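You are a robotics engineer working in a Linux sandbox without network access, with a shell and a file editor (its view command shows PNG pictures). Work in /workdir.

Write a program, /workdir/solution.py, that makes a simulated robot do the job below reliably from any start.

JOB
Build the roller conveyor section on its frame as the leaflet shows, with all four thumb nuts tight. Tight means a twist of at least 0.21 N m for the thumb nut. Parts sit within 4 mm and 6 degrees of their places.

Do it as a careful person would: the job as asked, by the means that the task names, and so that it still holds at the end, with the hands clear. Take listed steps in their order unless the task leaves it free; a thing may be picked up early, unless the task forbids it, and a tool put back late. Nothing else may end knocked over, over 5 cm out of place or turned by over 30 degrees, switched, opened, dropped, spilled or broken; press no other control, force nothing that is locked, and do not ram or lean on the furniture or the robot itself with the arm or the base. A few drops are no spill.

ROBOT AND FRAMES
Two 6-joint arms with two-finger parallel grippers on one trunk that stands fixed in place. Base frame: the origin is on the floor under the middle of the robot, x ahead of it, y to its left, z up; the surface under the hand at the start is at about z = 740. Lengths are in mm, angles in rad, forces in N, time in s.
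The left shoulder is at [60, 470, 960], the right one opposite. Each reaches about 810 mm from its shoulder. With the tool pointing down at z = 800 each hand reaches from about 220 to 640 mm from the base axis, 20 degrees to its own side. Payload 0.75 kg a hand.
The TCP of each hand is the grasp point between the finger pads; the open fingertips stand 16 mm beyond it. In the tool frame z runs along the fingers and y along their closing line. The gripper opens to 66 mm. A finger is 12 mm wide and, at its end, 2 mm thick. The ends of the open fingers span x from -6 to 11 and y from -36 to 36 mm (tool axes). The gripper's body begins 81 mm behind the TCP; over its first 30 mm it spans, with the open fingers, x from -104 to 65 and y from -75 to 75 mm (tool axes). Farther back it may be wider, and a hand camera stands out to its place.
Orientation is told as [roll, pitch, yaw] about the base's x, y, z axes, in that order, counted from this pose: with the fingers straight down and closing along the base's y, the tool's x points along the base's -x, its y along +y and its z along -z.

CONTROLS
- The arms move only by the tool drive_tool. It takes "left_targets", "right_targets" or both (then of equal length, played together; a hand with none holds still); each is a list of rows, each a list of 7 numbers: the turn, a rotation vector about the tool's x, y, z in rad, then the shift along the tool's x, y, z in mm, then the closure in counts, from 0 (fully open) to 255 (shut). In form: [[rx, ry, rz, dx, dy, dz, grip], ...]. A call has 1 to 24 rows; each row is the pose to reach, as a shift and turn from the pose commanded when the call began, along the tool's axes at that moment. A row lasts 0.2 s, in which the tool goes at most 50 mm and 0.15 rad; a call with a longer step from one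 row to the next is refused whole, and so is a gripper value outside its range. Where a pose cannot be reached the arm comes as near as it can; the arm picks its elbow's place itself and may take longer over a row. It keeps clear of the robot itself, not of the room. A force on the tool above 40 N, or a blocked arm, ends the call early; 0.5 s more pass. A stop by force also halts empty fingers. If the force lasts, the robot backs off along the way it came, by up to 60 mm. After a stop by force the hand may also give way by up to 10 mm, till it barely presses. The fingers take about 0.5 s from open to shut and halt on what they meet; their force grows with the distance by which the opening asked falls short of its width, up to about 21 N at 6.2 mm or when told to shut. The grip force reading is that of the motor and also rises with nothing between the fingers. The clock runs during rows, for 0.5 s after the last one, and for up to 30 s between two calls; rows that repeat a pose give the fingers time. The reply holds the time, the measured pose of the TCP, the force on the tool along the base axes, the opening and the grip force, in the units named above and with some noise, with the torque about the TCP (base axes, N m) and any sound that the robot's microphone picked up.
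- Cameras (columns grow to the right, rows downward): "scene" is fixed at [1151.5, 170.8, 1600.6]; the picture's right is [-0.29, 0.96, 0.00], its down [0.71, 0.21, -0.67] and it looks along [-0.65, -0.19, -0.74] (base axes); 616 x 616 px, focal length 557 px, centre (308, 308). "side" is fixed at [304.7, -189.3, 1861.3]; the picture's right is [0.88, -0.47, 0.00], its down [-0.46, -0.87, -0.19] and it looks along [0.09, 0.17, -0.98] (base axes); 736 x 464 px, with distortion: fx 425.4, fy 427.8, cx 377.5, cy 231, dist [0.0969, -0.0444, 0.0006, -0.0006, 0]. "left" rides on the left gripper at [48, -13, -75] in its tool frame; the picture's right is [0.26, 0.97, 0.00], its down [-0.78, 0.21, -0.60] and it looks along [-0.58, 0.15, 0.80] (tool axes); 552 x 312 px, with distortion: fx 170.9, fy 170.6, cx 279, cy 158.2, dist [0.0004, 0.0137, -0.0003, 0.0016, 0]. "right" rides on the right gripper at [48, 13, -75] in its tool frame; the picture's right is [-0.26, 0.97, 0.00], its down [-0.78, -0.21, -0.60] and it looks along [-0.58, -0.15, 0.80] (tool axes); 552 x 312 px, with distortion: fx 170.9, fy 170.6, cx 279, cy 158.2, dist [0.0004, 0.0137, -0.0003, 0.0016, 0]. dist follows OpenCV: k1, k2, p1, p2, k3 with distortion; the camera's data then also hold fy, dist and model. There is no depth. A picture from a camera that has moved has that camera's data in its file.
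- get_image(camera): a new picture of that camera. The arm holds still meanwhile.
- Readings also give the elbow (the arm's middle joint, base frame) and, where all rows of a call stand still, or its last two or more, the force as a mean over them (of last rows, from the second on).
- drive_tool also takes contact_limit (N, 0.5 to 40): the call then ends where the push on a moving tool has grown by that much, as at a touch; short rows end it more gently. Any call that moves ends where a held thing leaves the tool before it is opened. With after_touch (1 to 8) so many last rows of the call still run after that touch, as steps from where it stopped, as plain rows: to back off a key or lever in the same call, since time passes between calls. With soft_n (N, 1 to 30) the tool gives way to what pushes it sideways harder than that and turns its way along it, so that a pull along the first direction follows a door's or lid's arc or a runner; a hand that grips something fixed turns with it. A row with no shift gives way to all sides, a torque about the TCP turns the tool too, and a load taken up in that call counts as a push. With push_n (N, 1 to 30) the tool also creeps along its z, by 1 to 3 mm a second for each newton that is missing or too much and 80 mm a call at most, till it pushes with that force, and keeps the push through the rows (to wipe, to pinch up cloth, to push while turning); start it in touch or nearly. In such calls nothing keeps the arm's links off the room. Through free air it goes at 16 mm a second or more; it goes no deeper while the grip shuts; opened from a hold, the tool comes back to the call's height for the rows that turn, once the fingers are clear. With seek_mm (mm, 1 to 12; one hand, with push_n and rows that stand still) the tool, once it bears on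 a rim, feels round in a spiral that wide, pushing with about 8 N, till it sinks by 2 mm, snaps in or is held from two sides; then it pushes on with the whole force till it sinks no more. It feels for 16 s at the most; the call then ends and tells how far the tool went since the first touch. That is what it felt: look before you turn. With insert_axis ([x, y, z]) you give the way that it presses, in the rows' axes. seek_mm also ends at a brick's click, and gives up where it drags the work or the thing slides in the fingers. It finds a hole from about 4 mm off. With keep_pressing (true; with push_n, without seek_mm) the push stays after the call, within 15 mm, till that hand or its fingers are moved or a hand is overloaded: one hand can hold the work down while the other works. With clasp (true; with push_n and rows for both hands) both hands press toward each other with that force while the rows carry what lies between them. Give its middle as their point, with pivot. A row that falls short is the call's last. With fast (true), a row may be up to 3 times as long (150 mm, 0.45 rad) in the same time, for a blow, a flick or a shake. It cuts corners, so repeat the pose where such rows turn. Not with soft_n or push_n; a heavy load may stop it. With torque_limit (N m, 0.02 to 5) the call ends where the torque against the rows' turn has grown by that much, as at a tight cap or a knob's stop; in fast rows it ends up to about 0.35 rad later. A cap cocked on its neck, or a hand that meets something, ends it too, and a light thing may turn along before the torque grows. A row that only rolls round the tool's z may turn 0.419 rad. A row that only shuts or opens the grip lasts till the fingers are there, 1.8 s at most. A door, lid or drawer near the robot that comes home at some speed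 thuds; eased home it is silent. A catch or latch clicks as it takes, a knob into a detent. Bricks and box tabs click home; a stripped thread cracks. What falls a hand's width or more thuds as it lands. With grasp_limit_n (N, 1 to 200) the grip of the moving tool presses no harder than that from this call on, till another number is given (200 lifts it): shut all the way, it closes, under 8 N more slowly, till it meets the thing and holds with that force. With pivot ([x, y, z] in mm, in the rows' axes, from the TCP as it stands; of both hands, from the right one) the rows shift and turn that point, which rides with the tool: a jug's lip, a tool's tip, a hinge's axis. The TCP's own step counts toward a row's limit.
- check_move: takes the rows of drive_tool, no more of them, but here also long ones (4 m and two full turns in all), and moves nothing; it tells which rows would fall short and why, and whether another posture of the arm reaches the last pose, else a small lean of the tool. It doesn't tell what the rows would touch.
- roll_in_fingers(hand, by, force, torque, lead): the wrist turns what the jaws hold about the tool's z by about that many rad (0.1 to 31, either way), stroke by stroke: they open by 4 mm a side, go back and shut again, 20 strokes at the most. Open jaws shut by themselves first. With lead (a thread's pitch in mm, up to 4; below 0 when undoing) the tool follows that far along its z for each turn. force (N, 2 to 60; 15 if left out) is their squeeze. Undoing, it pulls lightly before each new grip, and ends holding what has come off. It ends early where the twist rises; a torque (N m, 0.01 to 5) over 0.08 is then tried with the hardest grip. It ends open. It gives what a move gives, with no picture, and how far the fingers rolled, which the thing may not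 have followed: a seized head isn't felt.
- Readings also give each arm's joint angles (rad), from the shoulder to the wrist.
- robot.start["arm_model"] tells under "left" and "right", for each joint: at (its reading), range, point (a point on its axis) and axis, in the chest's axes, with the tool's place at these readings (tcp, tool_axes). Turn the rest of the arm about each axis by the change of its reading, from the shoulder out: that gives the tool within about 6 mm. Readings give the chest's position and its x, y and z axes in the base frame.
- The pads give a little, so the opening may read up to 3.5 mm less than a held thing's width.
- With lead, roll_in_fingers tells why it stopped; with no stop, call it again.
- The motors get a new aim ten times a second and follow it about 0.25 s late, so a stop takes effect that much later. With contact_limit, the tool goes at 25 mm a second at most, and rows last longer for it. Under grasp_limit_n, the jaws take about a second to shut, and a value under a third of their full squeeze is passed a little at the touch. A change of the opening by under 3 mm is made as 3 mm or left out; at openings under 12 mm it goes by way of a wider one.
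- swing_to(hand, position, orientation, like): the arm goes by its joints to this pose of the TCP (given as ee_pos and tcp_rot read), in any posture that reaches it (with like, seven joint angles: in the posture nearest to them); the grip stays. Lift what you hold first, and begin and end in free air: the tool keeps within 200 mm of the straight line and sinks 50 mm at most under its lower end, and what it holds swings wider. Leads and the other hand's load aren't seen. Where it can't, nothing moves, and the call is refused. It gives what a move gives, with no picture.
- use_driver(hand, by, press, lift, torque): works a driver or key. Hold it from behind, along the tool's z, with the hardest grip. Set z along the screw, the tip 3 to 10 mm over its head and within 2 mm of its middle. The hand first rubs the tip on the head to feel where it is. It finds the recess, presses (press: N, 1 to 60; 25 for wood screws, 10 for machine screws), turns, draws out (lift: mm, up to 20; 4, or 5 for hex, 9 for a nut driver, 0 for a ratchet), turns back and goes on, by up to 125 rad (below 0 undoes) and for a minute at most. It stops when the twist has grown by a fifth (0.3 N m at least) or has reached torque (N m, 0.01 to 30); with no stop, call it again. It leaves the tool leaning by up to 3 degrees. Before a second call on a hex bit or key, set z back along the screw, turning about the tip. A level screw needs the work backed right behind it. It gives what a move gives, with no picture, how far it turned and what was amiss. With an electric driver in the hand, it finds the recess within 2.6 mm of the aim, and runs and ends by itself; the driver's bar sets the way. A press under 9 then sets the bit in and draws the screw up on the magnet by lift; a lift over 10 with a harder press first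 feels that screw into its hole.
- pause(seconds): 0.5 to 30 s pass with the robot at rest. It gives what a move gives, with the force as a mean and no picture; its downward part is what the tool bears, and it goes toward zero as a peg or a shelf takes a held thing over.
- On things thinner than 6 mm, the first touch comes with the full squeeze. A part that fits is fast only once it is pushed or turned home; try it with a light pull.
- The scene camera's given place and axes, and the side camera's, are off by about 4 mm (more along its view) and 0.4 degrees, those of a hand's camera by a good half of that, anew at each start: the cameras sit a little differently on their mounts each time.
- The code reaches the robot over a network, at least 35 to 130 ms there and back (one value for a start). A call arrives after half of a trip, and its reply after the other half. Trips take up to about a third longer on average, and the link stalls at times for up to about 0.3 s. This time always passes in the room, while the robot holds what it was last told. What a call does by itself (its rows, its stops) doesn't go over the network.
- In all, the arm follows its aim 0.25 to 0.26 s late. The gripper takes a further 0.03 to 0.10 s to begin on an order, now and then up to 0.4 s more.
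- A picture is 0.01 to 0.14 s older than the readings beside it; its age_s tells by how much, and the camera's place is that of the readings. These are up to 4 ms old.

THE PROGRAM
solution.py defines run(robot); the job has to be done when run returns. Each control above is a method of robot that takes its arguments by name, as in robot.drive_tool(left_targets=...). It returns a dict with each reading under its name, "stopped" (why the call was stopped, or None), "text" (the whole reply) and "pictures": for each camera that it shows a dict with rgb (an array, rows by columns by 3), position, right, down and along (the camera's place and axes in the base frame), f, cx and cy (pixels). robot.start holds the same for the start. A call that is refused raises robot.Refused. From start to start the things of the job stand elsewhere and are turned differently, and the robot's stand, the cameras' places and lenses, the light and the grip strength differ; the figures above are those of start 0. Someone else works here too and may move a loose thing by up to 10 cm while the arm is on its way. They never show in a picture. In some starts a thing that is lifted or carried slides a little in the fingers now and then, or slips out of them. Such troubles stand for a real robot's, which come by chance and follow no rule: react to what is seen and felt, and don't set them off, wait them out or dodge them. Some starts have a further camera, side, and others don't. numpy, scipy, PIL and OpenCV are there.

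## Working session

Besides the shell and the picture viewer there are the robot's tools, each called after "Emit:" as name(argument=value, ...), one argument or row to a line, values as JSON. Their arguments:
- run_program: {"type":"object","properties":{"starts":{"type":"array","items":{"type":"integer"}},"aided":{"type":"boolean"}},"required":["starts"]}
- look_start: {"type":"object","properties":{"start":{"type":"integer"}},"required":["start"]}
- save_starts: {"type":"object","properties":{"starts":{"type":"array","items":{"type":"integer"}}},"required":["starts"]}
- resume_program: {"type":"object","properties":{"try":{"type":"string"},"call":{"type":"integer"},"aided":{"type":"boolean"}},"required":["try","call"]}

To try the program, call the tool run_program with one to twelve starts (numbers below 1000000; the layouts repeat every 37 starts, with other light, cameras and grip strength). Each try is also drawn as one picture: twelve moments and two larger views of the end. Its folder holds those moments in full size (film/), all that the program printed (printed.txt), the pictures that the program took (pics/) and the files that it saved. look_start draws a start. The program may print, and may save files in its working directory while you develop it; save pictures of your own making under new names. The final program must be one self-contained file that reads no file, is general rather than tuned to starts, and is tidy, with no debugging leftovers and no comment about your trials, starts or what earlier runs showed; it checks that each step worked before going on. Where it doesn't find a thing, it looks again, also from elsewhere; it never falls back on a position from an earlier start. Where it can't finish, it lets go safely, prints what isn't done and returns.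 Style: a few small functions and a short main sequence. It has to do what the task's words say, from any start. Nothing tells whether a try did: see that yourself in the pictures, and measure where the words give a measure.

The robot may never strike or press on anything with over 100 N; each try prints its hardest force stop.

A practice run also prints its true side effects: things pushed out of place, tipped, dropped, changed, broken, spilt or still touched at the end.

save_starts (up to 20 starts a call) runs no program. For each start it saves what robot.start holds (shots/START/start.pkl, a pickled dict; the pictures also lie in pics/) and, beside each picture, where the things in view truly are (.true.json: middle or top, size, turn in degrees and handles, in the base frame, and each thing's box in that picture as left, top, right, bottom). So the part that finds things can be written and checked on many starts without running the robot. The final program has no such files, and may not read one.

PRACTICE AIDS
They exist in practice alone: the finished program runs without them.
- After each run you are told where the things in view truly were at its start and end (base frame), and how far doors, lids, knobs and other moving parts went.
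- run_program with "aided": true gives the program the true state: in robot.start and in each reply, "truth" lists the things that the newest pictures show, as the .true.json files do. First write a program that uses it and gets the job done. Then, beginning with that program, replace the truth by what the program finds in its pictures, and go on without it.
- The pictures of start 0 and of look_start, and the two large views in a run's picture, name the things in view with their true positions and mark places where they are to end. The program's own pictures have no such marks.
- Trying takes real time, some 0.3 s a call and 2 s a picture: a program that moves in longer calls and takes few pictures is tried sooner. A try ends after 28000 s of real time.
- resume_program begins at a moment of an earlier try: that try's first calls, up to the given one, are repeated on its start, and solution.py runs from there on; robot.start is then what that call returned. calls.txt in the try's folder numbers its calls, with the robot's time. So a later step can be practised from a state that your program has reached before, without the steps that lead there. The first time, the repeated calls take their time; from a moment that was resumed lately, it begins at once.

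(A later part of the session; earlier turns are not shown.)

View /workdir/v/g.png

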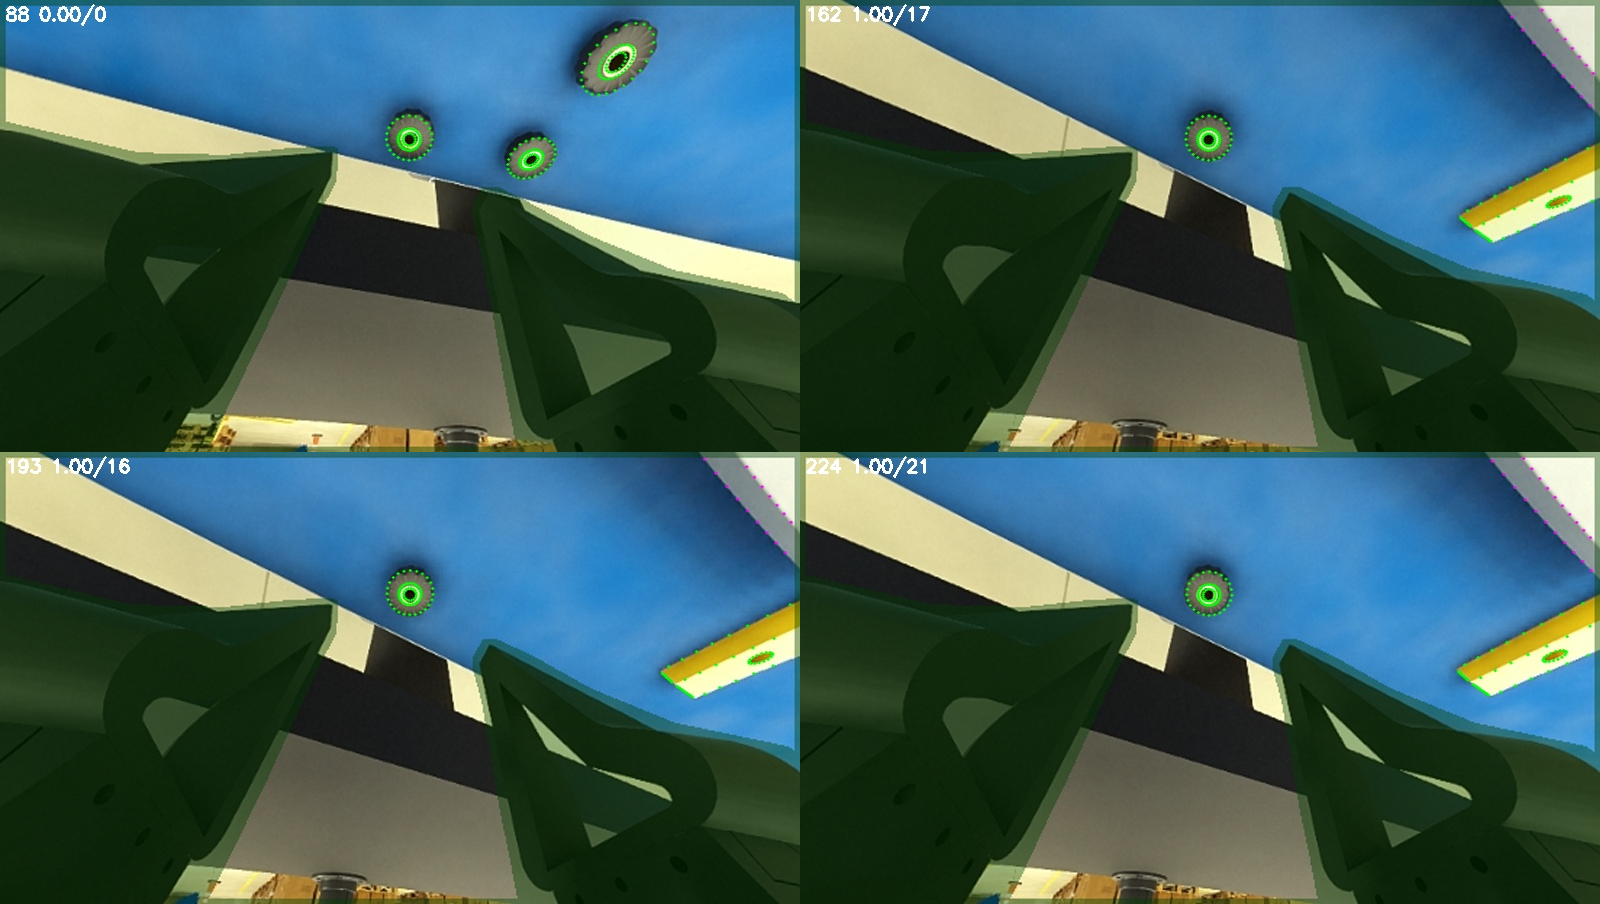

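```bash
cd /workdir; ls; wc -l src/*; cat exp1.py; cat shim.py; cat release.py; cat build.sh
```

```text
__pycache__
build.sh
cal1.pkl
cal1.py
cal2.py
cal3.pkl
cal3.py
cal4.py
cal5.pkl
cal5.py
conv.py
crop.py
dev.py
dry.py
dt.py
dt2.pkl
dt2.py
dt3.py
ed.py
exp1.py
exp2.py
exp3.py
explore.py
fallback.py
ff.py
fing.py
fr.py
grav.py
hooks.py
kin.py
lay.py
leaf.py
mont.py
ortho.py
pics
release.py
rep.sh
runs
sheet.py
shim.py
shots
solution.py
src
start0
stat1.py
t.py
tab.py
trk.py
v
   85 src/a_geom.py
  265 src/b_arm.py
  118 src/c_view.py
  358 src/d_things.py
   80 src/e_find.py
   51 src/f_calib.py
  240 src/g_cell.py
   62 src/h_plan.py
  151 src/i_handle.py
   75 src/j_shift.py
  205 src/k_fit.py
  134 src/l_job.py
   61 src/m_main.py
 1885 total
from hooks import *
RESUME=None; FREE=True
def run(robot):
    robot=Spy(robot); log=open('log.txt','w')
    def fmt(v):
        if isinstance(v,(float,np.floating)): return '%.2f'%v
        if isinstance(v,(tuple,list)): return '('+' '.join(map(fmt,v))+')'
        if isinstance(v,np.ndarray) and v.shape in((2,),(3,)): return str(v.round(1))
        if isinstance(v,np.ndarray) and v.shape==(6,): return str((v*[57.3,57.3,57.3,1,1,1]).round(1))
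        return str(v)
    conv.LOG=lambda *a: print(robot.n,*map(fmt,a),file=log,flush=True); robot.log=conv.LOG
    conv.CHECKPOINT=lambda cell: dump(cell,'s%d.pkl'%robot.n)
    if FREE:
        og=conv.gauge_nut
        def gauge(cell,arm,seat,aim):
            r=og(cell,arm,seat,aim); conv.LOG('free'); conv.withstands_pull(arm); return r
        conv.gauge_nut=gauge
    film=Film(robot); t=time.process_time()
    try:
        if RESUME:
            cell=restore(robot,'/workdir/runs/'+RESUME)
            for p in cell.parts: p.__dict__.setdefault('bound_for',None)
            if not attempt(cell,build,free_hands): conv.finish(cell)
        else: conv.run(robot)
    finally: film.flush(); print('calls',robot.n,'cpu %.0f'%(time.process_time()-t))
import sys
sys.path.insert(0,'/workdir')
from exp1 import run
"""dev: builds the self-contained solution.py from src"""
import re,glob,sys
s=''.join(open(f).read() for f in sorted(glob.glob('/workdir/src/[a-y]_*.py')))
s=s.replace("LOG = CHECKPOINT = lambda *values: None\n\n\n","")
s=re.sub(r"\n +else:\n +LOG\([^\n]*\)(?=\n\n)","",s)
s=re.sub(r"\n +(LOG|CHECKPOINT)\([^\n]*\)(?=\n)","",s)
s=s.replace("def run(robot):\n    finish(Cell(robot))\n\n\ndef finish(cell):\n","def run(robot):\n    cell = Cell(robot)\n")
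s=re.sub(r"\n+(# -{20,} [^\n]*)\n+",r"\n\n\n\1\n\n",s)
s=re.sub(r"\n{4,}","\n\n\n",s)
assert 'LOG' not in s and 'CHECKPOINT' not in s
compile(s,'solution.py','exec')
open(sys.argv[1] if len(sys.argv)>1 else '/workdir/solution.py','w').write(s)
#!/bin/bash
cd /workdir; cat src/[a-y]_*.py > conv.py
```

```bash
cd /workdir; cat src/a_geom.py src/b_arm.py src/c_view.py
```

```text
"""Builds the roller conveyor section that the leaflet shows."""
import collections
import itertools

import cv2
import numpy as np
from scipy.spatial.transform import Rotation

TABLE = 740.0
DOWN = np.diag([-1.0, 1.0, -1.0, 1.0])      # fingers straight down, closing along y


LOG = CHECKPOINT = lambda *values: None


class Trouble(Exception):
    """A step did not go as planned."""


# ---------------------------------------------------------------- poses

def at(x=0.0, y=0.0, z=0.0):
    pose = np.eye(4)
    pose[:3, 3] = x, y, z
    return pose


def turn(axis, angle):
    i, j = (axis + 1) % 3, (axis + 2) % 3
    pose = np.eye(4)
    pose[i, i] = pose[j, j] = np.cos(angle)
    pose[j, i] = np.sin(angle)
    pose[i, j] = -pose[j, i]
    return pose


def flat(x, y, yaw, z=TABLE):
    return at(x, y, z) @ turn(2, yaw)


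def yaw_of(pose):
    return np.arctan2(pose[1, 0], pose[0, 0])


def inverse(pose):
    result = np.eye(4)
    result[:3, :3] = pose[:3, :3].T
    result[:3, 3] = -pose[:3, :3].T @ pose[:3, 3]
    return result


def apply(pose, points):
    return np.asarray(points) @ pose[:3, :3].T + pose[:3, 3]


def from_step(step):
    """The pose of a step, given as a rotation vector and a shift."""
    pose = at(*step[3:])
    pose[:3, :3] = cv2.Rodrigues(np.array(step[:3], float))[0]
    return pose


def step_between(first, second):
    pose = inverse(first) @ second
    return np.r_[Rotation.from_matrix(pose[:3, :3]).as_rotvec(), pose[:3, 3]]


def twists_in(pose, twists):
    """Small motions given in the base frame, as steps of that pose."""
    rotation, origin = pose[:3, :3], pose[:3, 3]
    return np.c_[twists[:, :3] @ rotation, (twists[:, 3:] + np.cross(twists[:, :3], origin)) @ rotation]


def twists_of(pose):
    """The six small motions about and along the axes of a pose, in the base frame."""
    return twists_in(inverse(pose), np.eye(6))


def wrapped(angle, period=2 * np.pi):
    return (angle + period / 2) % period - period / 2


def grid(*axes):
    return np.array(list(itertools.product(*axes)), float)


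# ---------------------------------------------------------------- arms

LINKS = [(0, 0, 0), (0, 0, 0), (59.55, 0, 300), (0, 0, 300), (0, 0, 0), (0, 0, 0)]
JOINT_AXES = [2, 1, 1, 2, 1, 2]
HAND_LENGTH = 199.7
JOINT_LOW = np.array([-2.9, -1.7, 0.42, -2.9, 0.2, -3.0])
JOINT_HIGH = np.array([2.9, 1.205, 3.0, 2.9, 2.15, 3.0])
JOINT_STRIDE = np.array([0.07, 0.07, 0.07, 0.11, 0.11, 0.13])
# Spread of an arm's unknown errors: joint zeros, sag, camera mount, shoulder mount.
ERROR_SPREAD = np.repeat([0.02, 0.05, 0.01, 0.004, 2.5, 0.005, 5.0], 3)
SAGGING = [1, 2, 4]
OPEN = 66.0
TRAVEL = 915.0


class Arm:
    """One arm. Poses are true ones: its calibrated errors and joint friction are allowed for."""

    def __init__(self, robot, name):
        self.robot, self.name = robot, name
        self.side = 1 if name == 'left' else -1
        self.shoulder = at(60, 470 * self.side, 960)
        self.signs = np.array([-self.side, 1, 1, -self.side, 1, -self.side])
        self.errors = np.zeros(len(ERROR_SPREAD))
        self.way = np.zeros(6)
        self.extra_lag = np.zeros((2, 6))
        self.opening = OPEN
        self.held = self.grip = None      # the part in the hand, and its pose in the tool's axes
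        self.parked = False
        self.astray = 0.0                 # after a stop: the share of a miss that is put down to the commanded pose
        self.read(robot.start)
        self.commanded = self.chain(self.joints)[-1]
        self.mount = inverse(self.commanded) @ camera_pose(robot.start['pictures'][name])

    def chain(self, joints):
        """Ideal poses of the six joints and of the tool."""
        poses = [self.shoulder]
        for link, axis, angle in zip(LINKS, JOINT_AXES, joints * self.signs):
            poses.append(poses[-1] @ at(*link) @ turn(axis, angle))
        return poses[1:] + [poses[-1] @ at(z=HAND_LENGTH)]

    def joint_twists(self, chain):
        return np.array([sign * np.r_[pose[:3, axis], np.cross(pose[:3, 3], pose[:3, axis])]
                         for pose, axis, sign in zip(chain, JOINT_AXES, self.signs)])

    @staticmethod
    def load(joints):
        """Rough share of the arm's weight that the three pitching joints bear."""
        _, lift, elbow, roll, wrist, _ = joints
        sine, cosine = np.sin(lift + elbow), np.cos(lift + elbow)
        hand = sine * np.cos(wrist) + cosine * np.cos(roll) * np.sin(wrist)
        forearm = 0.975 * sine + 0.175 * hand
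        return np.array([0.131 * np.cos(lift) + 0.66 * np.sin(lift) + 0.4 * forearm, forearm,
                         cosine * np.sin(wrist) + sine * np.cos(roll) * np.cos(wrist)])

    def bend(self, joints):
        return self.errors[:6] + (self.errors[6:9] * self.load(joints.T).T) @ np.eye(6)[SAGGING]

    def base(self):
        return self.shoulder @ from_step(self.errors[15:]) @ inverse(self.shoulder)

    @property
    def pose(self):
        return self.base() @ self.chain(self.joints + self.bend(self.joints))[-1]

    def eye(self, tool):
        return tool @ self.mount @ from_step(self.errors[9:15])

    def camera(self, joints):
        """The camera's pose at these readings, and how it moves with each of the arm's errors."""
        chain = [self.base() @ pose for pose in self.chain(joints + self.bend(joints))]
        camera, turns = self.eye(chain[-1]), self.joint_twists(chain)
        return camera, np.vstack([turns, turns[SAGGING] * self.load(joints)[:, None],
                                  twists_of(camera), twists_of(self.shoulder)])

    def solve_all(self, poses):
        """The joint readings that put the tool at each of some poses, and which of these are in reach."""
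        local = inverse(self.base() @ self.shoulder) @ poses
        x, y, z = (local[:, :3, 3] - HAND_LENGTH * local[:, :3, 2]).T
        upper, lower, crook = np.hypot(59.55, 300), 300, np.arctan2(59.55, 300)
        cosine = np.clip((x * x + y * y + z * z - upper ** 2 - lower ** 2) / (2 * upper * lower), -1, 1)
        swing, fold = np.arctan2(y, x), np.arccos(cosine)
        lift = np.arctan2(np.hypot(x, y), z) - np.arctan2(lower * np.sin(fold), upper + lower * cosine)
        wrist = Rotation.from_euler('zy', -np.c_[swing, lift + fold]).as_matrix() @ local[:, :3, :3]
        joints = self.signs * np.c_[swing, lift - crook, fold + crook, np.arctan2(wrist[:, 1, 2], wrist[:, 0, 2]),
                                    np.arccos(np.clip(wrist[:, 2, 2], -1, 1)), np.arctan2(wrist[:, 2, 1], -wrist[:, 2, 0])]
        joints -= self.bend(joints - self.errors[:6])
        return joints, ((joints > JOINT_LOW) & (joints < JOINT_HIGH)).all(1)

    def solve(self, pose):
        """Joint readings that put the tool at a pose; None if it is out of reach."""
        joints, in_reach = self.solve_all(pose[None])
        return joints[0] if in_reach[0] else None

    def read(self, reply):
        """Takes in a reply. The tool's position is read more finely than the joints, so both count."""
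        joints = np.delete(np.array(reply[self.name + '_joint angles'], float), 2)
        chain = self.chain(joints)
        told = at(*reply[self.name + '_ee_pos'])
        told[:3, :3] = Rotation.from_euler('xyz', reply[self.name + '_tcp_rot']).as_matrix()
        weight = np.repeat([0.5, 0.01], 3)
        slope = twists_in(chain[-1], self.joint_twists(chain)) * weight
        miss = step_between(chain[-1], told @ DOWN) * weight
        self.joints = joints + np.linalg.solve(slope @ slope.T + np.eye(6), slope @ miss)
        self.width = reply[self.name + '_gripper_width']
        self.twist = -chain[-1][:3, 2] @ reply[self.name + '_moment']

    def lag(self, joints):
        """How far each joint comes to rest from its aim when it has last moved in self.way; if 0, midway between."""
        shoulder = self.load(joints)[0]
        rising, falling = self.extra_lag + np.array([[-3.4, -4.5 + 10 * shoulder, -3.5, -4.2, -4.8, -5.3],
                                                     [3.4, 13 + 40 * shoulder, 14, 3.8, 4.6, 5.3]]) / 1000
        return (rising + falling) / 2 + self.way * (rising - falling) / 2

    def aims(self, path, start=None):
        """The poses to command so that the joints follow a path from where they are, or from a start."""
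        aims, last, self.way = [], self.joints if start is None else start, np.zeros(6)
        for joints in path:
            moves = abs(joints - last) > 5e-4
            self.way = np.where(moves, np.sign(joints - last), self.way)
            last = np.where(moves, joints, last)
            aims.append(self.chain(joints - self.lag(joints))[-1])
        return aims

    def rows(self, aims):
        closure = float(np.clip(255 * (1 - self.opening / OPEN), 0, 255))
        return {self.name + '_targets': [[*map(float, step_between(self.commanded, aim)), closure] for aim in aims]}

    def arrive(self, reply, aim):
        self.read(reply)
        self.commanded = aim
        if reply['stopped']:
            self.lose_aim()

    def drive(self, aims, **options):
        """One call of the drive. Tells why it was stopped, if it was."""
        reply = self.robot.drive_tool(**self.rows(aims), **options)
        self.arrive(reply, aims[-1])
        return reply['stopped']

    def play(self, aims):
        """Commands the poses, in rows short enough to be taken."""
        steps = []
        for first, second in zip([self.commanded] + aims, aims):
            step = step_between(first, second)
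            count = int(max(np.linalg.norm(step[:3]) / 0.14, np.linalg.norm(step[3:]) / 48)) + 1
            steps += [first @ from_step(step * (k + 1) / count) for k in range(count)]
        for first in range(0, len(steps), 24):
            stopped = self.drive(steps[first:first + 24])
            if stopped:
                raise Trouble(f'the {self.name} arm was stopped: {stopped}')

    def lose_aim(self):
        self.commanded, self.astray = self.chain(self.joints)[-1], 0.7

    def eased(self, path):
        """A joint path with points put in wherever a joint would have to hurry."""
        points = []
        for first, second in zip([self.joints] + path, path):
            count = int(max(abs(second - first) / JOINT_STRIDE)) + 1
            points += [first + (second - first) * (k + 1) / count for k in range(count)]
        return points

    def follow(self, path, learn=True):
        """Moves along a joint path; in free air the miss at its end tells the friction."""
        aims = self.aims(self.eased(path))
        self.play(aims + aims[-1:])
        if learn and self.astray:
            self.commanded = self.commanded @ from_step(self.astray * step_between(self.chain(path[-1])[-1], self.chain(self.joints)[-1]))
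            self.astray *= 0.6
        elif learn:
            miss = np.clip(self.joints - path[-1], -0.01, 0.01)
            self.extra_lag[(self.way < 0).astype(int), range(6)] += 0.25 * miss * abs(self.way)
            self.extra_lag = np.clip(self.extra_lag, -0.02, 0.02)

    def reach(self, pose):
        joints = self.solve(pose)
        if joints is None:
            raise Trouble(f'the {self.name} arm cannot reach {pose[:3, 3].round()}')
        return joints

    def line(self, pose, stride=20.0):
        """The joint path that takes the wrist straight to where it belongs for a pose."""
        wrist, end = self.pose @ at(z=-HAND_LENGTH), self.reach(pose)
        step = step_between(wrist, pose @ at(z=-HAND_LENGTH))
        count = int(max(np.linalg.norm(step[3:]), 250 * np.linalg.norm(step[:3])) / stride) + 1
        path = [self.solve(wrist @ from_step(step * k / count) @ at(z=HAND_LENGTH)) for k in range(1, count)]
        return [joints for joints in path if joints is not None] + [end]

    def move(self, pose, stride=20.0, learn=True):
        self.follow(self.line(pose, stride), learn)

    def settle(self, pose, within=0.6):
        """Corrects till the tool is at the pose, asking less each time; a turn counts by what it does 100 mm away, height by a third."""
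        for tolerance in within * np.array([1, 1, 1, 1.1, 1.3, 1.5, 1.8, 2.2, 2.7]):
            tilt, miss = step_between(self.pose, pose)[:3], (pose - self.pose)[:3, 3] * [1, 1, 1 / 3]
            if max(100 * np.linalg.norm(tilt), np.linalg.norm(miss)) < tolerance:
                break
            self.follow([self.reach(pose)])
        else:
            LOG('unsettled', self.name, step_between(self.pose, pose), self.joints, self.astray)

    def set_fingers(self, opening):
        self.opening = opening
        self.play(self.aims([self.joints]) * 3)

    def relax(self):
        """Takes the pressure off whatever the hand bears on."""
        self.follow([self.joints], learn=False)

    def seek(self):
        """Presses down and feels round for a way in."""
        self.drive([self.commanded] * 2, push_n=8, seek_mm=4, insert_axis=(-self.pose[2, :3]).tolist())
        self.lose_aim()

    @property
    def wrist(self):
        """How far the hand is rolled about its z."""
        return self.signs[5] * self.joints[5]

    def roll(self, angle, **options):
        """Rolls the hand about its z. Tells why it was stopped, if it was."""
        count = int(abs(angle) / 0.4) + 1
        return self.drive([self.commanded @ turn(2, angle * (k + 1) / count) for k in range(count)], **options)

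    def raised(self, pose, height):
        """The pose at another height, drawn towards the shoulder as far as is needed to reach it with ease."""
        pose = at(z=height - pose[2, 3]) @ pose
        inward = np.r_[(self.shoulder - pose)[:2, 3], 0]
        for share in np.arange(0, 0.5, 0.005):
            joints = self.solve(at(*share * inward) @ pose)
            if joints is not None and joints[2] > 0.7:
                return at(*share * inward) @ pose
        return pose

    def rise(self):
        if self.pose[2, 3] < TRAVEL - 15:
            self.move(self.raised(self.pose, TRAVEL))
        if self.astray:
            self.swing(np.clip(self.joints, JOINT_LOW, JOINT_HIGH))

    def travel(self, pose):
        """Goes to a pose by way of the height at which nothing stands."""
        self.rise()
        over = self.raised(pose, max(TRAVEL, pose[2, 3]))
        self.follow(self.line(over) if self.held else [self.reach(over)])
        if pose[2, 3] < TRAVEL:
            self.move(pose)
        self.parked = False

    def swing(self, joints):
        """Lets the robot find its own way to a posture, which also fixes the commanded pose anew."""
        aim = self.chain(joints)[-1]
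        orientation = Rotation.from_matrix((aim @ DOWN)[:3, :3]).as_euler('xyz')
        self.read(self.robot.swing_to(hand=self.name, position=aim[:3, 3].tolist(), orientation=orientation.tolist(),
                                      like=np.insert(joints, 2, 0).tolist()))
        self.commanded, self.astray = aim, 0.0

    def park(self):
        """Swings the hand out of the way."""
        self.rise()
        self.swing(self.reach(at(300, 480 * self.side, 1030) @ DOWN))
        self.parked = True


# ---------------------------------------------------------------- pictures and edge fitting

Fit = collections.namedtuple('Fit', 'pose information share count')


def camera_pose(picture):
    left, _, right = np.linalg.svd(np.array([picture['right'], picture['down'], picture['along']]).T)
    pose = at(*picture['position'])
    pose[:3, :3] = left @ right
    return pose


def sample(image, pixels):
    pixels = pixels.astype(np.float32)
    return cv2.remap(image, pixels[..., 0], pixels[..., 1], cv2.INTER_LINEAR, borderMode=cv2.BORDER_REPLICATE)


class View:
    """A picture with its camera; `usable` leaves out the border and the hand's own fingers."""

    def __init__(self, picture, pose):
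        self.pose = pose
        self.rgb = picture['rgb'].astype(np.float32)
        self.light = 255 * (self.rgb / 255) ** 1.8
        self.focal = np.array([picture['f'], picture.get('fy', picture['f'])])
        self.centre = np.array([picture['cx'], picture['cy']]) - 0.5
        self.lens = picture.get('dist', np.zeros(5))
        self.usable = np.pad(np.ones(np.subtract(self.rgb.shape[:2], 8), np.float32), 4)

    def pixels(self, points):
        """Where points, given in the camera's axes, show in the picture."""
        k1, k2, p1, p2, k3 = self.lens
        depth = np.maximum(points[..., 2], 1e-3)
        x, y = points[..., 0] / depth, points[..., 1] / depth
        r2 = np.minimum(x * x + y * y, 5)
        gain = 1 + r2 * (k1 + r2 * (k2 + r2 * k3))
        return np.stack([x * gain + 2 * p1 * x * y + p2 * (r2 + 2 * x * x),
                         y * gain + p1 * (r2 + 2 * y * y) + 2 * p2 * x * y], -1) * self.focal + self.centre

    def project(self, points):
        return self.pixels(apply(inverse(self.pose), points))

    def sees(self, pixels):
        return sample(self.usable, pixels.reshape(1, -1, 2) if pixels.ndim < 3 else pixels).reshape(pixels.shape[:-1]) > 0.99

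    def outline(self, pose, edges):
        """Pixels and normals of the edge points of a thing at a pose in the camera's axes, and which are in view."""
        points = apply(pose, edges[:, :3])
        pixels = self.pixels(points)
        along = self.pixels(points + 0.5 * edges[:, 3:] @ pose[:3, :3].T) - pixels
        length = np.linalg.norm(along, axis=1) + 1e-9
        seen = self.sees(pixels) & (length * points[:, 2] > 0.12 * self.focal[0])
        return pixels, along[:, ::-1] * [-1, 1] / length[:, None], seen

    def nearest_edges(self, pixels, normals, reach):
        """Offset along each normal to the likeliest edge, and that edge's contrast."""
        offsets = np.arange(-reach - 1, reach + 1.01, 0.5)
        line = pixels[:, None] + offsets[None, :, None] * normals[:, None]
        along = (normals[:, ::-1] * [1, -1])[:, None]
        profile = sum(sample(self.light, line + k * along) for k in (-0.8, 0, 0.8)) / 3
        slope = np.linalg.norm(profile[:, 2:] - profile[:, :-2], axis=2)
        inner, offsets = slope[:, 1:-1], offsets[2:-2]
        peaks = (inner >= slope[:, :-2]) & (inner > slope[:, 2:]) & (inner > 0.35 * slope.max(1, keepdims=True))
        score = np.minimum(inner, 40) * peaks * np.exp(-0.5 * (offsets / (0.6 * reach)) ** 2)
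        best = score.argmax(1)
        before, peak, after = (slope[range(len(best)), best + k] for k in range(3))
        shift = 0.25 * (before - after) / np.minimum(before - 2 * peak + after, -1e-6)
        return offsets[best] + shift, peak * (score.max(1) > 0)

    def coloured(self, colour):
        return colour(*np.moveaxis(self.rgb, 2, 0)).astype(np.float32)

    def best_match(self, poses, edges, blur, marks=()):
        """Of many poses in the camera's axes, the one at which a thing's edges and coloured marks suit the picture."""
        image = cv2.GaussianBlur(self.light, (0, 0), 0.7 * blur)
        gx, gy = cv2.Sobel(image, -1, 1, 0) / 8, cv2.Sobel(image, -1, 0, 1) / 8
        field = np.dstack([(gx * gx - gy * gy).sum(2), (2 * gx * gy).sum(2)])
        field *= (self.usable / ((gx * gx + gy * gy).sum(2) + 150))[..., None]
        field, scores = cv2.GaussianBlur(field, (0, 0), blur), []
        edges = edges[::len(edges) // 150 + 1]
        marks = [(spots, cv2.GaussianBlur(self.coloured(colour), (0, 0), 1) * self.usable) for spots, colour in marks if len(spots)]
        for batch in np.array_split(poses, len(poses) // 2000 + 1):
            turns = batch[:, :3, :3].transpose(0, 2, 1)
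            points = edges[:, :3] @ turns + batch[:, None, :3, 3]
            pixels = self.pixels(points)
            dx, dy = np.moveaxis(self.pixels(points + edges[:, 3:] @ turns) - pixels, -1, 0)
            doubled = np.stack([dy * dy - dx * dx, -2 * dx * dy], -1) / (dx * dx + dy * dy + 1e-9)[..., None]
            scores.append((sample(field, pixels) * doubled).sum(2).mean(1) + 0.5 * sum(
                sample(chart, self.pixels(spots @ turns + batch[:, None, :3, 3])).mean(1) for spots, chart in marks))
        return poses[np.concatenate(scores).argmax()]

    def fit(self, pose, edges_at, spread, reaches=(5, 4, 3, 2.5, 2, 2)):
        """Fits a thing's pose in the camera's axes to the edges in the picture.

        edges_at(pose) gives the thing's unhidden edge points, spread how far each of its six motions may
        go (or an information matrix). Returns the pose, its information matrix, and the share and number of edge points that match.
        """
        start, prior = pose, spread if np.ndim(spread) == 2 else np.diag(np.array(spread, float) ** -2)
        nudges = [from_step(step) for step in np.diag(np.repeat([1e-4, 1e-2], 3))]
        for reach in reaches:
            edges = edges_at(pose)
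            pixels, normals, seen = self.outline(pose, edges) if len(edges) else ([], [], [])
            if sum(seen) < 10:
                return start, prior, 0.0, 0
            points, pixels, normals = edges[seen, :3], pixels[seen], normals[seen]
            offsets, contrast = self.nearest_edges(pixels, normals, reach)
            slopes = np.array([((self.pixels(apply(pose @ nudge, points)) - pixels) * normals).sum(1)
                               for nudge in nudges]).T / np.repeat([1e-4, 1e-2], 3)
            trust, step, gone = 4 * np.clip(contrast / 25, 0, 1) * (contrast > 7), np.zeros(6), step_between(start, pose)
            for _ in range(6):
                weights = trust / (1 + ((offsets - slopes @ step) * 5 / reach) ** 2) ** 2
                information = slopes.T @ (weights[:, None] * slopes) + prior
                step = np.linalg.solve(information, slopes.T @ (weights * offsets) - prior @ gone)
            pose = pose @ from_step(step)
        matches = (abs(offsets - slopes @ step) < 0.8) & (contrast > 7)
        return Fit(pose, information, matches.mean(), int(matches.sum()))
```

```bash
cd /workdir; cat src/d_things.py src/e_find.py
```

```text
# ---------------------------------------------------------------- the things and their shapes

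# The frame's own axes: x across it and away from the robot, y towards slot 1, z up from the table.
RAIL_TOP, RAIL_END, RAIL_INSIDE, RAIL_OUTSIDE = 48.0, 170.0, 72.0, 105.0
SLOTS = 135.0 - 50 * np.arange(6)
STUD_X, STUD_Y, STUD_TOP = 89.0, 110.0, 74.0
CHANNEL = -152.0
CROSS_MEMBERS = [(138, 166), (-4, 24), (-166, -138)]


def segment(start, end, count):
    """Edge points along a line, each with the edge's direction."""
    start, span = np.array(start, float), np.subtract(end, start, dtype=float)
    shares = (np.arange(count)[:, None] + 0.5) / count
    return np.c_[start + shares * span, np.tile(span / np.linalg.norm(span), (count, 1))]


def circle(centre, axis, radius, count):
    angles = np.arange(count) * 2 * np.pi / count
    u, v = np.eye(3)[(axis + 1) % 3], np.eye(3)[(axis + 2) % 3]
    cosine, sine = np.cos(angles)[:, None], np.sin(angles)[:, None]
    return np.c_[centre + radius * (cosine * u + sine * v), cosine * v - sine * u]


def flanks(start, end, radius, eye, count):
    """The two lines that bound a cylinder as seen from the eye."""
    line = segment(start, end, count)
    axis, to_eye = line[0, 3:], eye - np.array(start)
    to_eye = to_eye - axis * (to_eye @ axis)
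    distance = max(np.linalg.norm(to_eye), radius + 1)
    lean, to_eye = radius / distance, to_eye / distance
    return np.vstack([line + np.r_[radius * (lean * to_eye + k * np.sqrt(1 - lean ** 2) * np.cross(axis, to_eye)), 0, 0, 0]
                      for k in (-1, 1)])


def box(xs, ys, zs):
    return np.sort(np.array([xs, ys, zs], float)).T


class Thing:
    """A rigid thing: its pose, the boxes that fill it, and the edges that it shows."""
    boxes = np.zeros((0, 2, 3))

    def __init__(self, pose):
        self.pose = pose

    @property
    def place(self):
        return self.pose[:3, 3]

    def hides(self, points, eye, inset=0.15):
        """Which points, in the thing's own axes, it hides from the eye."""
        sight = (eye - points)[:, None] + 1e-9
        first = (self.boxes[:, 0] + inset - points[:, None]) / sight
        second = (self.boxes[:, 1] - inset - points[:, None]) / sight
        enter, leave = np.minimum(first, second).max(2), np.maximum(first, second).min(2)
        return ((enter < leave) & (leave > 0) & (enter < 1)).any(1)

    def distance(self, points):
        """How far points in the base frame are from the thing."""
        local = apply(inverse(self.pose), points)[:, None]
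        beyond = np.maximum(self.boxes[:, 0] - local, local - self.boxes[:, 1])
        return (np.linalg.norm(np.maximum(beyond, 0), axis=2) + np.minimum(beyond.max(2), 0)).min(1)

    def rim(self):
        """Points all round the thing, halfway up."""
        (x0, y0, z0), (x1, y1, z1) = self.boxes[0]
        xs, ys, zs = np.linspace(x0, x1, 30), np.linspace(y0, y1, 10), [(z0 + z1) / 2]
        return apply(self.pose, np.vstack([grid(xs, [y0, y1], zs), grid([x0, x1], ys, zs)]))

    def edges_in(self, view, others):
        """The function that gives the edges left in sight when the thing has a pose in the camera's axes."""
        def edges_at(pose):
            edges = self.edges(inverse(pose)[:3, 3])
            for other in others:
                if other is not self and len(edges):
                    to_other = inverse(other.pose) @ view.pose
                    edges = edges[~other.hides(apply(to_other @ pose, edges[:, :3]), to_other[:3, 3], -1)]
            return edges
        return edges_at


def frame_shape():
    edges, boxes = [], []
    top, wall, under = RAIL_TOP, 84.2, 34.7
    lands = np.r_[RAIL_END, np.c_[SLOTS + 6.4, SLOTS - 6.4].ravel(), -RAIL_END]
    for s in (-1, 1):
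        inside, outside = s * RAIL_INSIDE, s * RAIL_OUTSIDE
        edges += [segment([outside, -RAIL_END, z], [outside, RAIL_END, z], n) for z, n in ((top, 60), (under, 40))]
        edges += [segment([inside, a, 4], [inside, b, 4], 11) for a, b in ((-130, -10), (30, 130))]
        edges += [segment([inside + s, y, top], [s * wall - s, y, top], 3) for y in lands[1:-1]]
        edges += [segment([s * wall, y - 4, top], [s * wall, y + 4, top], 2) for y in SLOTS]
        for a, b in zip(lands[::2], lands[1::2]):
            edges.append(segment([inside, a - 2, top], [inside, max(b, -136) + 2, top], 7 if b > CHANNEL else 2))
            boxes.append(box([inside, s * wall + s], [a, b], [4, top]))
        boxes += [box([inside, s * wall], [-RAIL_END, RAIL_END], [4, 36]),
                  box([s * wall, outside], [-RAIL_END, RAIL_END], [under, top])]
        for k in (-1, 1):
            y = k * RAIL_END
            edges += [segment([inside + s, y, top], [outside - s, y, top], 10),
                      segment([inside, y, 8], [inside, y, top - 2], 8),
                      segment([outside, y, under + 1], [outside, y, top - 1], 3)]
            boxes += [box([s * 63, inside], [CHANNEL + k * 5.8, CHANNEL + k * 8.8], [7, top]),
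                      box(s * STUD_X + np.array([-2.8, 2.8]), k * STUD_Y + np.array([-2.8, 2.8]), [top, STUD_TOP])]
    for a, b in CROSS_MEMBERS:
        edges += [segment([-62, y, 6.9], [62, y, 6.9], 24) for y in (a, b)]
        boxes.append(box([-RAIL_INSIDE, RAIL_INSIDE], [a, b], [4, 6.9]))
    return np.vstack(edges), np.array(boxes)


class Frame(Thing):
    straight_edges, boxes = frame_shape()

    def edges(self, eye):
        studs = [flanks([x, y, RAIL_TOP + 3], [x, y, STUD_TOP - 3], 3.9, eye, 8)
                 for x, y in grid([-STUD_X, STUD_X], [-STUD_Y, STUD_Y])]
        edges = np.vstack([self.straight_edges] + studs)
        return edges[~self.hides(edges[:, :3], eye)]

    @staticmethod
    def marks(_):
        rails = grid([-95, 95], np.linspace(-160, 160, 17), [RAIL_TOP])
        members = grid(np.linspace(-40, 40, 5), np.mean(CROSS_MEMBERS, 1), [7])
        windows = grid([-30, 0, 30], [-100, -70, -40, 55, 80, 105], [0])
        return [(rails, is_steel), (members, is_steel), (windows, is_table)]


class Fixture(Thing):
    """Something that the hands only have to keep away from."""

    def __init__(self, pose, size):
        super().__init__(pose)
        self.boxes = np.array([[-np.array(size) / 2, np.array(size) / 2]])


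class Leaflet(Thing):
    """The card that leans back on its easel. Its origin is the middle of its lower edge, and x points behind it."""
    half_width, slope = 210.0, 0.58
    boxes = np.array([box([0.58 * z, 193], [-210, 210], [z, z + 26.5]) for z in np.arange(0, 265, 26.5)])

    def front(self, height):
        """The least x that it reaches at a height."""
        return apply(self.pose, grid([self.slope * (height - TABLE)], [-self.half_width, self.half_width], [0]))[:, 0].min()


def box_edges(size, gap):
    """The twelve edges of a box, left off within `gap` of its corners."""
    edges = []
    for axis, (a, b) in itertools.product(range(3), grid([-0.5, 0.5], [-0.5, 0.5])):
        if size[axis] > 2 * gap:
            middle = np.roll([0, a, b], axis) * size
            span = np.eye(3)[axis] * (size[axis] / 2 - gap)
            edges.append(segment(middle - span, middle + span, int(np.sqrt(size[axis]) * 2)))
    return np.vstack(edges)


def contrast(first, second):
    return (first - second) / (first + second + 20)


def is_table(r, g, b):
    return contrast(b, r) > 0.25


def is_steel(r, g, b):
    return (abs(contrast(r, b)) < 0.2) & (abs(contrast(r, g)) < 0.1) & (g > 70)


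def is_pin(r, g, b):
    return (abs(contrast(r, b)) < 0.25) & (r > 60)


def is_brass(r, g, b):
    return (contrast(r, b) > 0.1) & (r > 85)


class Part(Thing):
    """A part to be fitted. It has its origin in its middle, and the fingers close along its y axis."""
    size = None
    rest = None           # height of its middle where it lies ready
    leeway = 0.8          # doubt about its place, in mm, that a good sighting may leave
    pinch = None          # height at which the pads take it, above its middle
    offsets = [(0, 0)]    # how far along it and further up they may take it instead
    steepest = 35         # how far the hand may lean along it, in degrees
    entry = None          # how far above its seat it first meets the frame
    stand = None          # size of the stand that it lies ready on
    needs_turning = False
    spins = [np.eye(4), turn(2, np.pi)]       # turns that leave it looking the same

    def __init__(self, pose):
        super().__init__(pose)
        self.boxes = np.array([[-self.size / 2, self.size / 2]])
        self.seat = None      # its pose in the frame's axes once it lies there
        self.origin = None    # its pose and seat and the tool's pose when it was last picked up
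        self.bound_for = None      # the seat that it is being put into
        self.quality = self.doubt = 0.0

    def spine(self):
        reach = (self.size[0] - self.size[1]) / 2
        return apply(self.pose, grid(np.linspace(-reach, reach, 1 + int(reach / 5)), [0], [0]))

    @classmethod
    def footprint(cls, x, y):
        """Weights for a map of its colour, seen from above: plus on the part, minus beside it and past its ends."""
        (length, width), x, y = cls.size[:2] / 2, abs(x), abs(y)
        inside = (x < length - 3) & (y < cls.core)
        beside = (x < length) & (abs(y - width - 10) < 4)
        beyond = (abs(x - length - 7) < 4) & (y < cls.core)
        return inside / inside.sum() - 0.5 * beside / beside.sum() - 0.25 * beyond / beyond.sum()


class Roller(Part):
    size = np.array([138.0, 30, 30])
    rest, heights, core = 21.0, [21], 9
    pinch, offsets, entry = -2, [(0, 0), (-12, 0), (-12, 3), (-24, 3)], 23
    stand = (120, 46, 3)
    spins = [spin @ turn(0, roll) for spin in Part.spins for roll in np.radians(np.arange(-30, 31, 3))]

    def edges(self, eye):
        sides = flanks([-62, 0, 0], [62, 0, 0], 15, eye, 20)
        edges = [sides[np.linalg.norm(sides[:, :3] - eye, axis=1) < self.sides_show]]
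        for s in (-1, 1):
            rim = circle([s * 66.5, 0, 0], 0, 15, 48)
            pin = np.vstack([flanks([s * 72, 0, 0], [s * 80, 0, 0], 3.1, eye, 5), circle([s * 81, 0, 0], 0, 3.1, 8)])
            if s * eye[0] < 69:
                share = (s * 69 - pin[:, :1]) / (eye[0] - pin[:, :1])
                pin = pin[np.linalg.norm(pin[:, 1:3] + share * (eye[1:] - pin[:, 1:3]), axis=1) > 16]
            edges += [rim[rim[:, 1:3] @ eye[1:] > 9 * np.linalg.norm(eye[1:])], pin]
        return np.vstack(edges)

    def marks(self, eye):
        facing = np.r_[0, eye[1:]] / np.linalg.norm(eye[1:])
        pins = grid([x for x in (-79, -77, -75, 75, 77, 79) if np.sign(x) * eye[0] > 69 - 0.4 * eye @ facing], [0], [0])
        body = [(segment([-55, 0, 0], [55, 0, 0], 23)[:, :3] + 15 * facing, self.colour)]
        return body + [(pins.reshape(-1, 3) + 3 * facing, is_pin)] * (self.seat is None)

    def distance(self, points):
        local = apply(inverse(self.pose), points)
        beyond = np.c_[abs(local[:, 0]) - 69, np.hypot(local[:, 1], local[:, 2]) - 15]
        return np.linalg.norm(np.maximum(beyond, 0), axis=1) + np.minimum(beyond.max(1), 0)


class SteelRoller(Roller):
    name, count = 'steel roller', 4
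    sides_show = 105      # from farther off, its mirror finish blends with the table
    colour = staticmethod(is_steel)


class BrakeRoller(Roller):
    name, count = 'brake roller', 2
    sides_show = np.inf

    @staticmethod
    def colour(r, g, b):
        return (contrast(r, g) > 0.3) & (contrast(g, b) < 0.2)


class EndStop(Part):
    name, count = 'end stop', 1
    size = np.array([141.0, 6, 88])
    rest, heights, core, leeway = 49.0, [35, 60, 86], 2.5, 2.0
    pinch, steepest, entry, stand = 30, 25, 41, (80, 34, 24)
    outline = np.vstack([box_edges(size, 8)] + [segment([x, -2, 44], [x, 2, 44], 3) for x in (-70.5, 70.5)])

    @staticmethod
    def colour(r, g, b):
        return (contrast(r, g) > 0.1) & (contrast(r, b) > 0.3) & (g > 1.25 * b)

    def edges(self, eye):
        edges = self.outline[self.outline[:, 2] + self.place[2] > TABLE + 19]
        return edges[~self.hides(edges[:, :3], eye)]

    def marks(self, eye):
        return [(grid(np.linspace(-60, 60, 9), [3 * np.sign(eye[1])], [5, 20, 35]), self.colour)]


class Bar(Part):
    name, count = 'guide bar', 2
    size = np.array([300.0, 30, 16])
    rest, heights, core = 8.0, [3, 14], 11
    pinch, offsets, steepest, entry = 4, [(0, 0), (-12, 0), (-24, 0), (-36, 0)], 40, 26
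    outline = np.vstack([box_edges(size, 2)] + [circle([x, 0, 8], 2, 5, 16) for x in (-STUD_Y, STUD_Y)])

    @staticmethod
    def colour(r, g, b):
        return (contrast(g, b) > 0.12) & (contrast(r, g) < 0.18) & (g > 60)

    def edges(self, eye):
        return self.outline[~self.hides(self.outline[:, :3], eye)]

    def marks(self, eye):
        return [(grid(np.linspace(-140, 140, 15), [-9, 9], [8]), self.colour)]


class Nut(Part):
    name, count = 'thumb nut', 4
    size = np.array([30.0, 30, 17])
    rest, heights = 8.5, [16]
    pinch, offsets, steepest, entry = 3.5, [(-3.5, 0)], 50, 10
    needs_turning = True
    spins = [turn(2, yaw) for yaw in np.arange(24) * np.pi / 12]

    @staticmethod
    def colour(r, g, b):
        return (abs(contrast(r, b)) < 0.25) & (g < 125)

    @classmethod
    def footprint(cls, x, y):
        inside, around = abs(np.hypot(x, y) - 11) < 2, abs(np.hypot(x, y) - 22) < 3
        return inside / inside.sum() - 0.75 * around / around.sum()

    def edges(self, eye):
        return np.vstack([circle([0, 0, 7.5], 2, 7, 32), circle([0, 0, 7.5], 2, 4, 16), circle([0, 0, 7], 2, 14.4, 24)])

    def marks(self, eye):
        return [(circle([0, 0, 8], 2, 10.5, 12)[:, :3], self.colour), (circle([0, 0, 7.5], 2, 5.5, 12)[:, :3], is_brass)]

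    def distance(self, points):
        local = apply(inverse(self.pose), points)
        beyond = np.c_[abs(local[:, 2]) - 8.5, np.hypot(local[:, 0], local[:, 1]) - 15]
        return np.linalg.norm(np.maximum(beyond, 0), axis=1) + np.minimum(beyond.max(1), 0)


KINDS = [SteelRoller, BrakeRoller, EndStop, Bar, Nut]

# A finger's cross-sections: z, least and greatest x, and its inner and outer face beyond half the opening.
FINGER = np.array([[-70, -32, 20.5, 6, 26], [-64, -30, 22, 6, 25], [-56, -27, 27.5, 5.5, 25], [-48, -24, 28.5, 5, 25],
                   [-38, -20, 21.5, 4, 22.5], [-20, -13, 15.5, 2.8, 16.5], [0, -6, 12, 1.5, 8], [16, -1.3, 8, 0.2, 2]])


def finger_section(z, opening):
    low, high, inner, outer = (np.interp(z, FINGER[:, 0], column) for column in FINGER.T[1:])
    return grid([low, high], [opening / 2 + inner, opening / 2 + outer], [z])


class Hand(Thing):
    """A hand that holds a part, as far as it hides things from the other hand's camera."""
    boxes = np.array([box([-10, 14], [-27, 27], [-10, 16]), box([-22, 23], [-39, 39], [-40, -10]),
                      box([-32, 29], [-42, 42], [-70, -40]), box([-104, 65], [-75, 75], [-250, -70])])


def hand_points(opening, side):
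    """Points on the outside of a hand, in the tool's axes."""
    finger = np.vstack([finger_section(z, opening) for z in (16, 12, 8, 4, 0, -4, -8, -13, -19, -26, -35, -45, -55, -65)])
    finger = np.vstack([finger, (finger[1::4] + finger[3::4]) / 2])
    body = [grid([-33, 22], np.linspace(-75, 75, 11), [-70, -110]), grid([37, 60], np.array([-25, 0]) * side, [-63, -88]),
            grid([-104, -80, -56], [-35, 0, 35], [-81]), grid([-104, 50], [-45, 0, 45], [-130, -170])]
    return np.vstack([finger, finger * [1, -1, 1]] + body)


def mask_fingers(view, tool, opening):
    levels, mask = FINGER[:, 0], np.zeros(view.usable.shape, np.uint8)
    for upper, lower, s in ((a, b, s) for a, b in zip(levels, levels[1:]) for s in (-1, 1)):
        corners = np.vstack([finger_section(z, opening) for z in (upper, lower)]) * [1, s, 1]
        cv2.fillConvexPoly(mask, cv2.convexHull(view.project(apply(tool, corners)).clip(-9999, 9999).astype(np.int32)), 1)
    view.usable *= cv2.dilate(mask, np.ones((9, 9))) == 0


# ---------------------------------------------------------------- finding things

def poses_around(pose, xs, ys, yaws):
    """The pose, shifted along its own x and y and turned about its z in all the given ways."""
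    shifts = grid(xs, ys, [0]) @ pose[:3, :3].T
    poses = np.repeat([pose @ turn(2, yaw) for yaw in yaws], len(shifts), axis=0)
    poses[:, :3, 3] += np.tile(shifts, (len(yaws), 1))
    return poses


def steps(reach, stride):
    return stride * np.arange(-round(reach / stride), round(reach / stride) + 1)


def in_sight(view, points, others):
    """Which points none of some things hides."""
    hidden = [other.hides(apply(inverse(other.pose), points), apply(inverse(other.pose), view.pose[:3, 3])) for other in others]
    return ~np.any([np.zeros(len(points), bool)] + hidden, 0)


def colour_share(view, points, colour, others):
    """Of the points that are in sight, the share that has a colour; and the share that is in sight."""
    if not len(points):
        return 1.0, 0.0
    pixels = view.project(points)
    seen = view.sees(pixels) & in_sight(view, points, others)
    return (colour(*sample(view.rgb, pixels[None])[0].T)[seen].mean() if seen.any() else 1.0), seen.mean()


def candidates(view, kind):
    """Parts of a kind that the picture's colours suggest on the table top, the likeliest first."""
    cell, eye = (2.0 if kind is Nut else 3.0), view.pose[:3, 3]
    xs, ys = np.meshgrid(eye[0] + steps(450, cell), eye[1] + steps(450, cell), indexing='ij')
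    coloured, chart, seen = view.coloured(kind.colour), 1, True
    for height in kind.heights:
        pixels = view.project(np.dstack([xs, ys, np.full_like(xs, TABLE + height)]))
        chart, seen = np.minimum(chart, sample(coloured, pixels)), seen & view.sees(pixels)
    chart = np.where(seen, chart, 0.4).astype(np.float32)
    u, v = np.meshgrid(*[steps(kind.size[0] / 2 + 14, cell)] * 2, indexing='ij')
    yaws = [0] if kind is Nut else np.linspace(0, np.pi, int(kind.size[0] / 4.6), endpoint=False)
    scores = np.array([cv2.filter2D(chart, -1, kind.footprint(u * np.cos(a) + v * np.sin(a), v * np.cos(a) - u * np.sin(a)))
                       for a in yaws])
    best, found = scores.max(0), []
    peaks = np.argwhere((best > 0.6) & (best == cv2.dilate(best, np.ones((7, 7)))))
    for i, j in sorted(peaks, key=lambda peak: -best[tuple(peak)])[:200]:
        part = kind(flat(xs[i, j], ys[i, j], yaws[scores[:, i, j].argmax()], TABLE + kind.rest))
        if all(other.distance(part.place[None])[0] > 8 for other in found):
            found.append(part)
    return found


def refit(view, part, others, search=0, spread=(1e-3, 1e-3, 0.1, 5, 5, 0.5)):
    """Fits a part to the picture within `search` mm of where it is thought to be. Tells how well it shows, 0 to 1."""
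    others = [other for other in others if other is not part]
    seen, edges_at = inverse(view.pose) @ part.pose, part.edges_in(view, others)
    if search and len(edges_at(seen)):
        yaws = [0] if isinstance(part, Nut) else steps(search, 1.5) * 1.5 / part.size[0]
        poses = poses_around(seen, steps(search, 1.5), steps(search, 1.5), yaws)
        seen = view.best_match(poses, edges_at(seen), 0.6, part.marks(inverse(seen)[:3, 3]))
    seen, information, share, _ = view.fit(seen, edges_at, spread, (2.5, 2, 1.5, 1.5))
    part.pose = view.pose @ seen
    part.doubt = np.sqrt(np.diag(np.linalg.inv(information))[3:5].max())
    marks = [colour_share(view, apply(part.pose, points), colour, others) for points, colour in part.marks(inverse(seen)[:3, 3])]
    return share * np.prod([mark[0] for mark in marks]) * (marks[0][1] > 0.25)


def on_table(view, part, frame):
    """Whether the table top shows around both ends of a part, and the part does not reach into the frame."""
    ends = [colour_share(view, apply(part.pose, circle([x, 0, -part.rest], 2, 30, 16)[:, :3]), is_table, [frame, part])
            for x in (-part.size[0] / 2, part.size[0] / 2)]
    return all(share > 0.25 for share, _ in ends) and frame.distance(part.spine()).min() > 8


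def parts_in(view, kind, frame):
    """The loose parts of a kind that a picture shows, each with the quality of its sighting."""
    found = [part for part in candidates(view, kind) if on_table(view, part, frame)][:kind.count + 4]
    for part in found:
        part.quality = refit(view, part, [frame], 9) * on_table(view, part, frame) / (1 + (part.doubt / part.leeway) ** 4)
    return [part for part in found if part.quality > 0.3]
```

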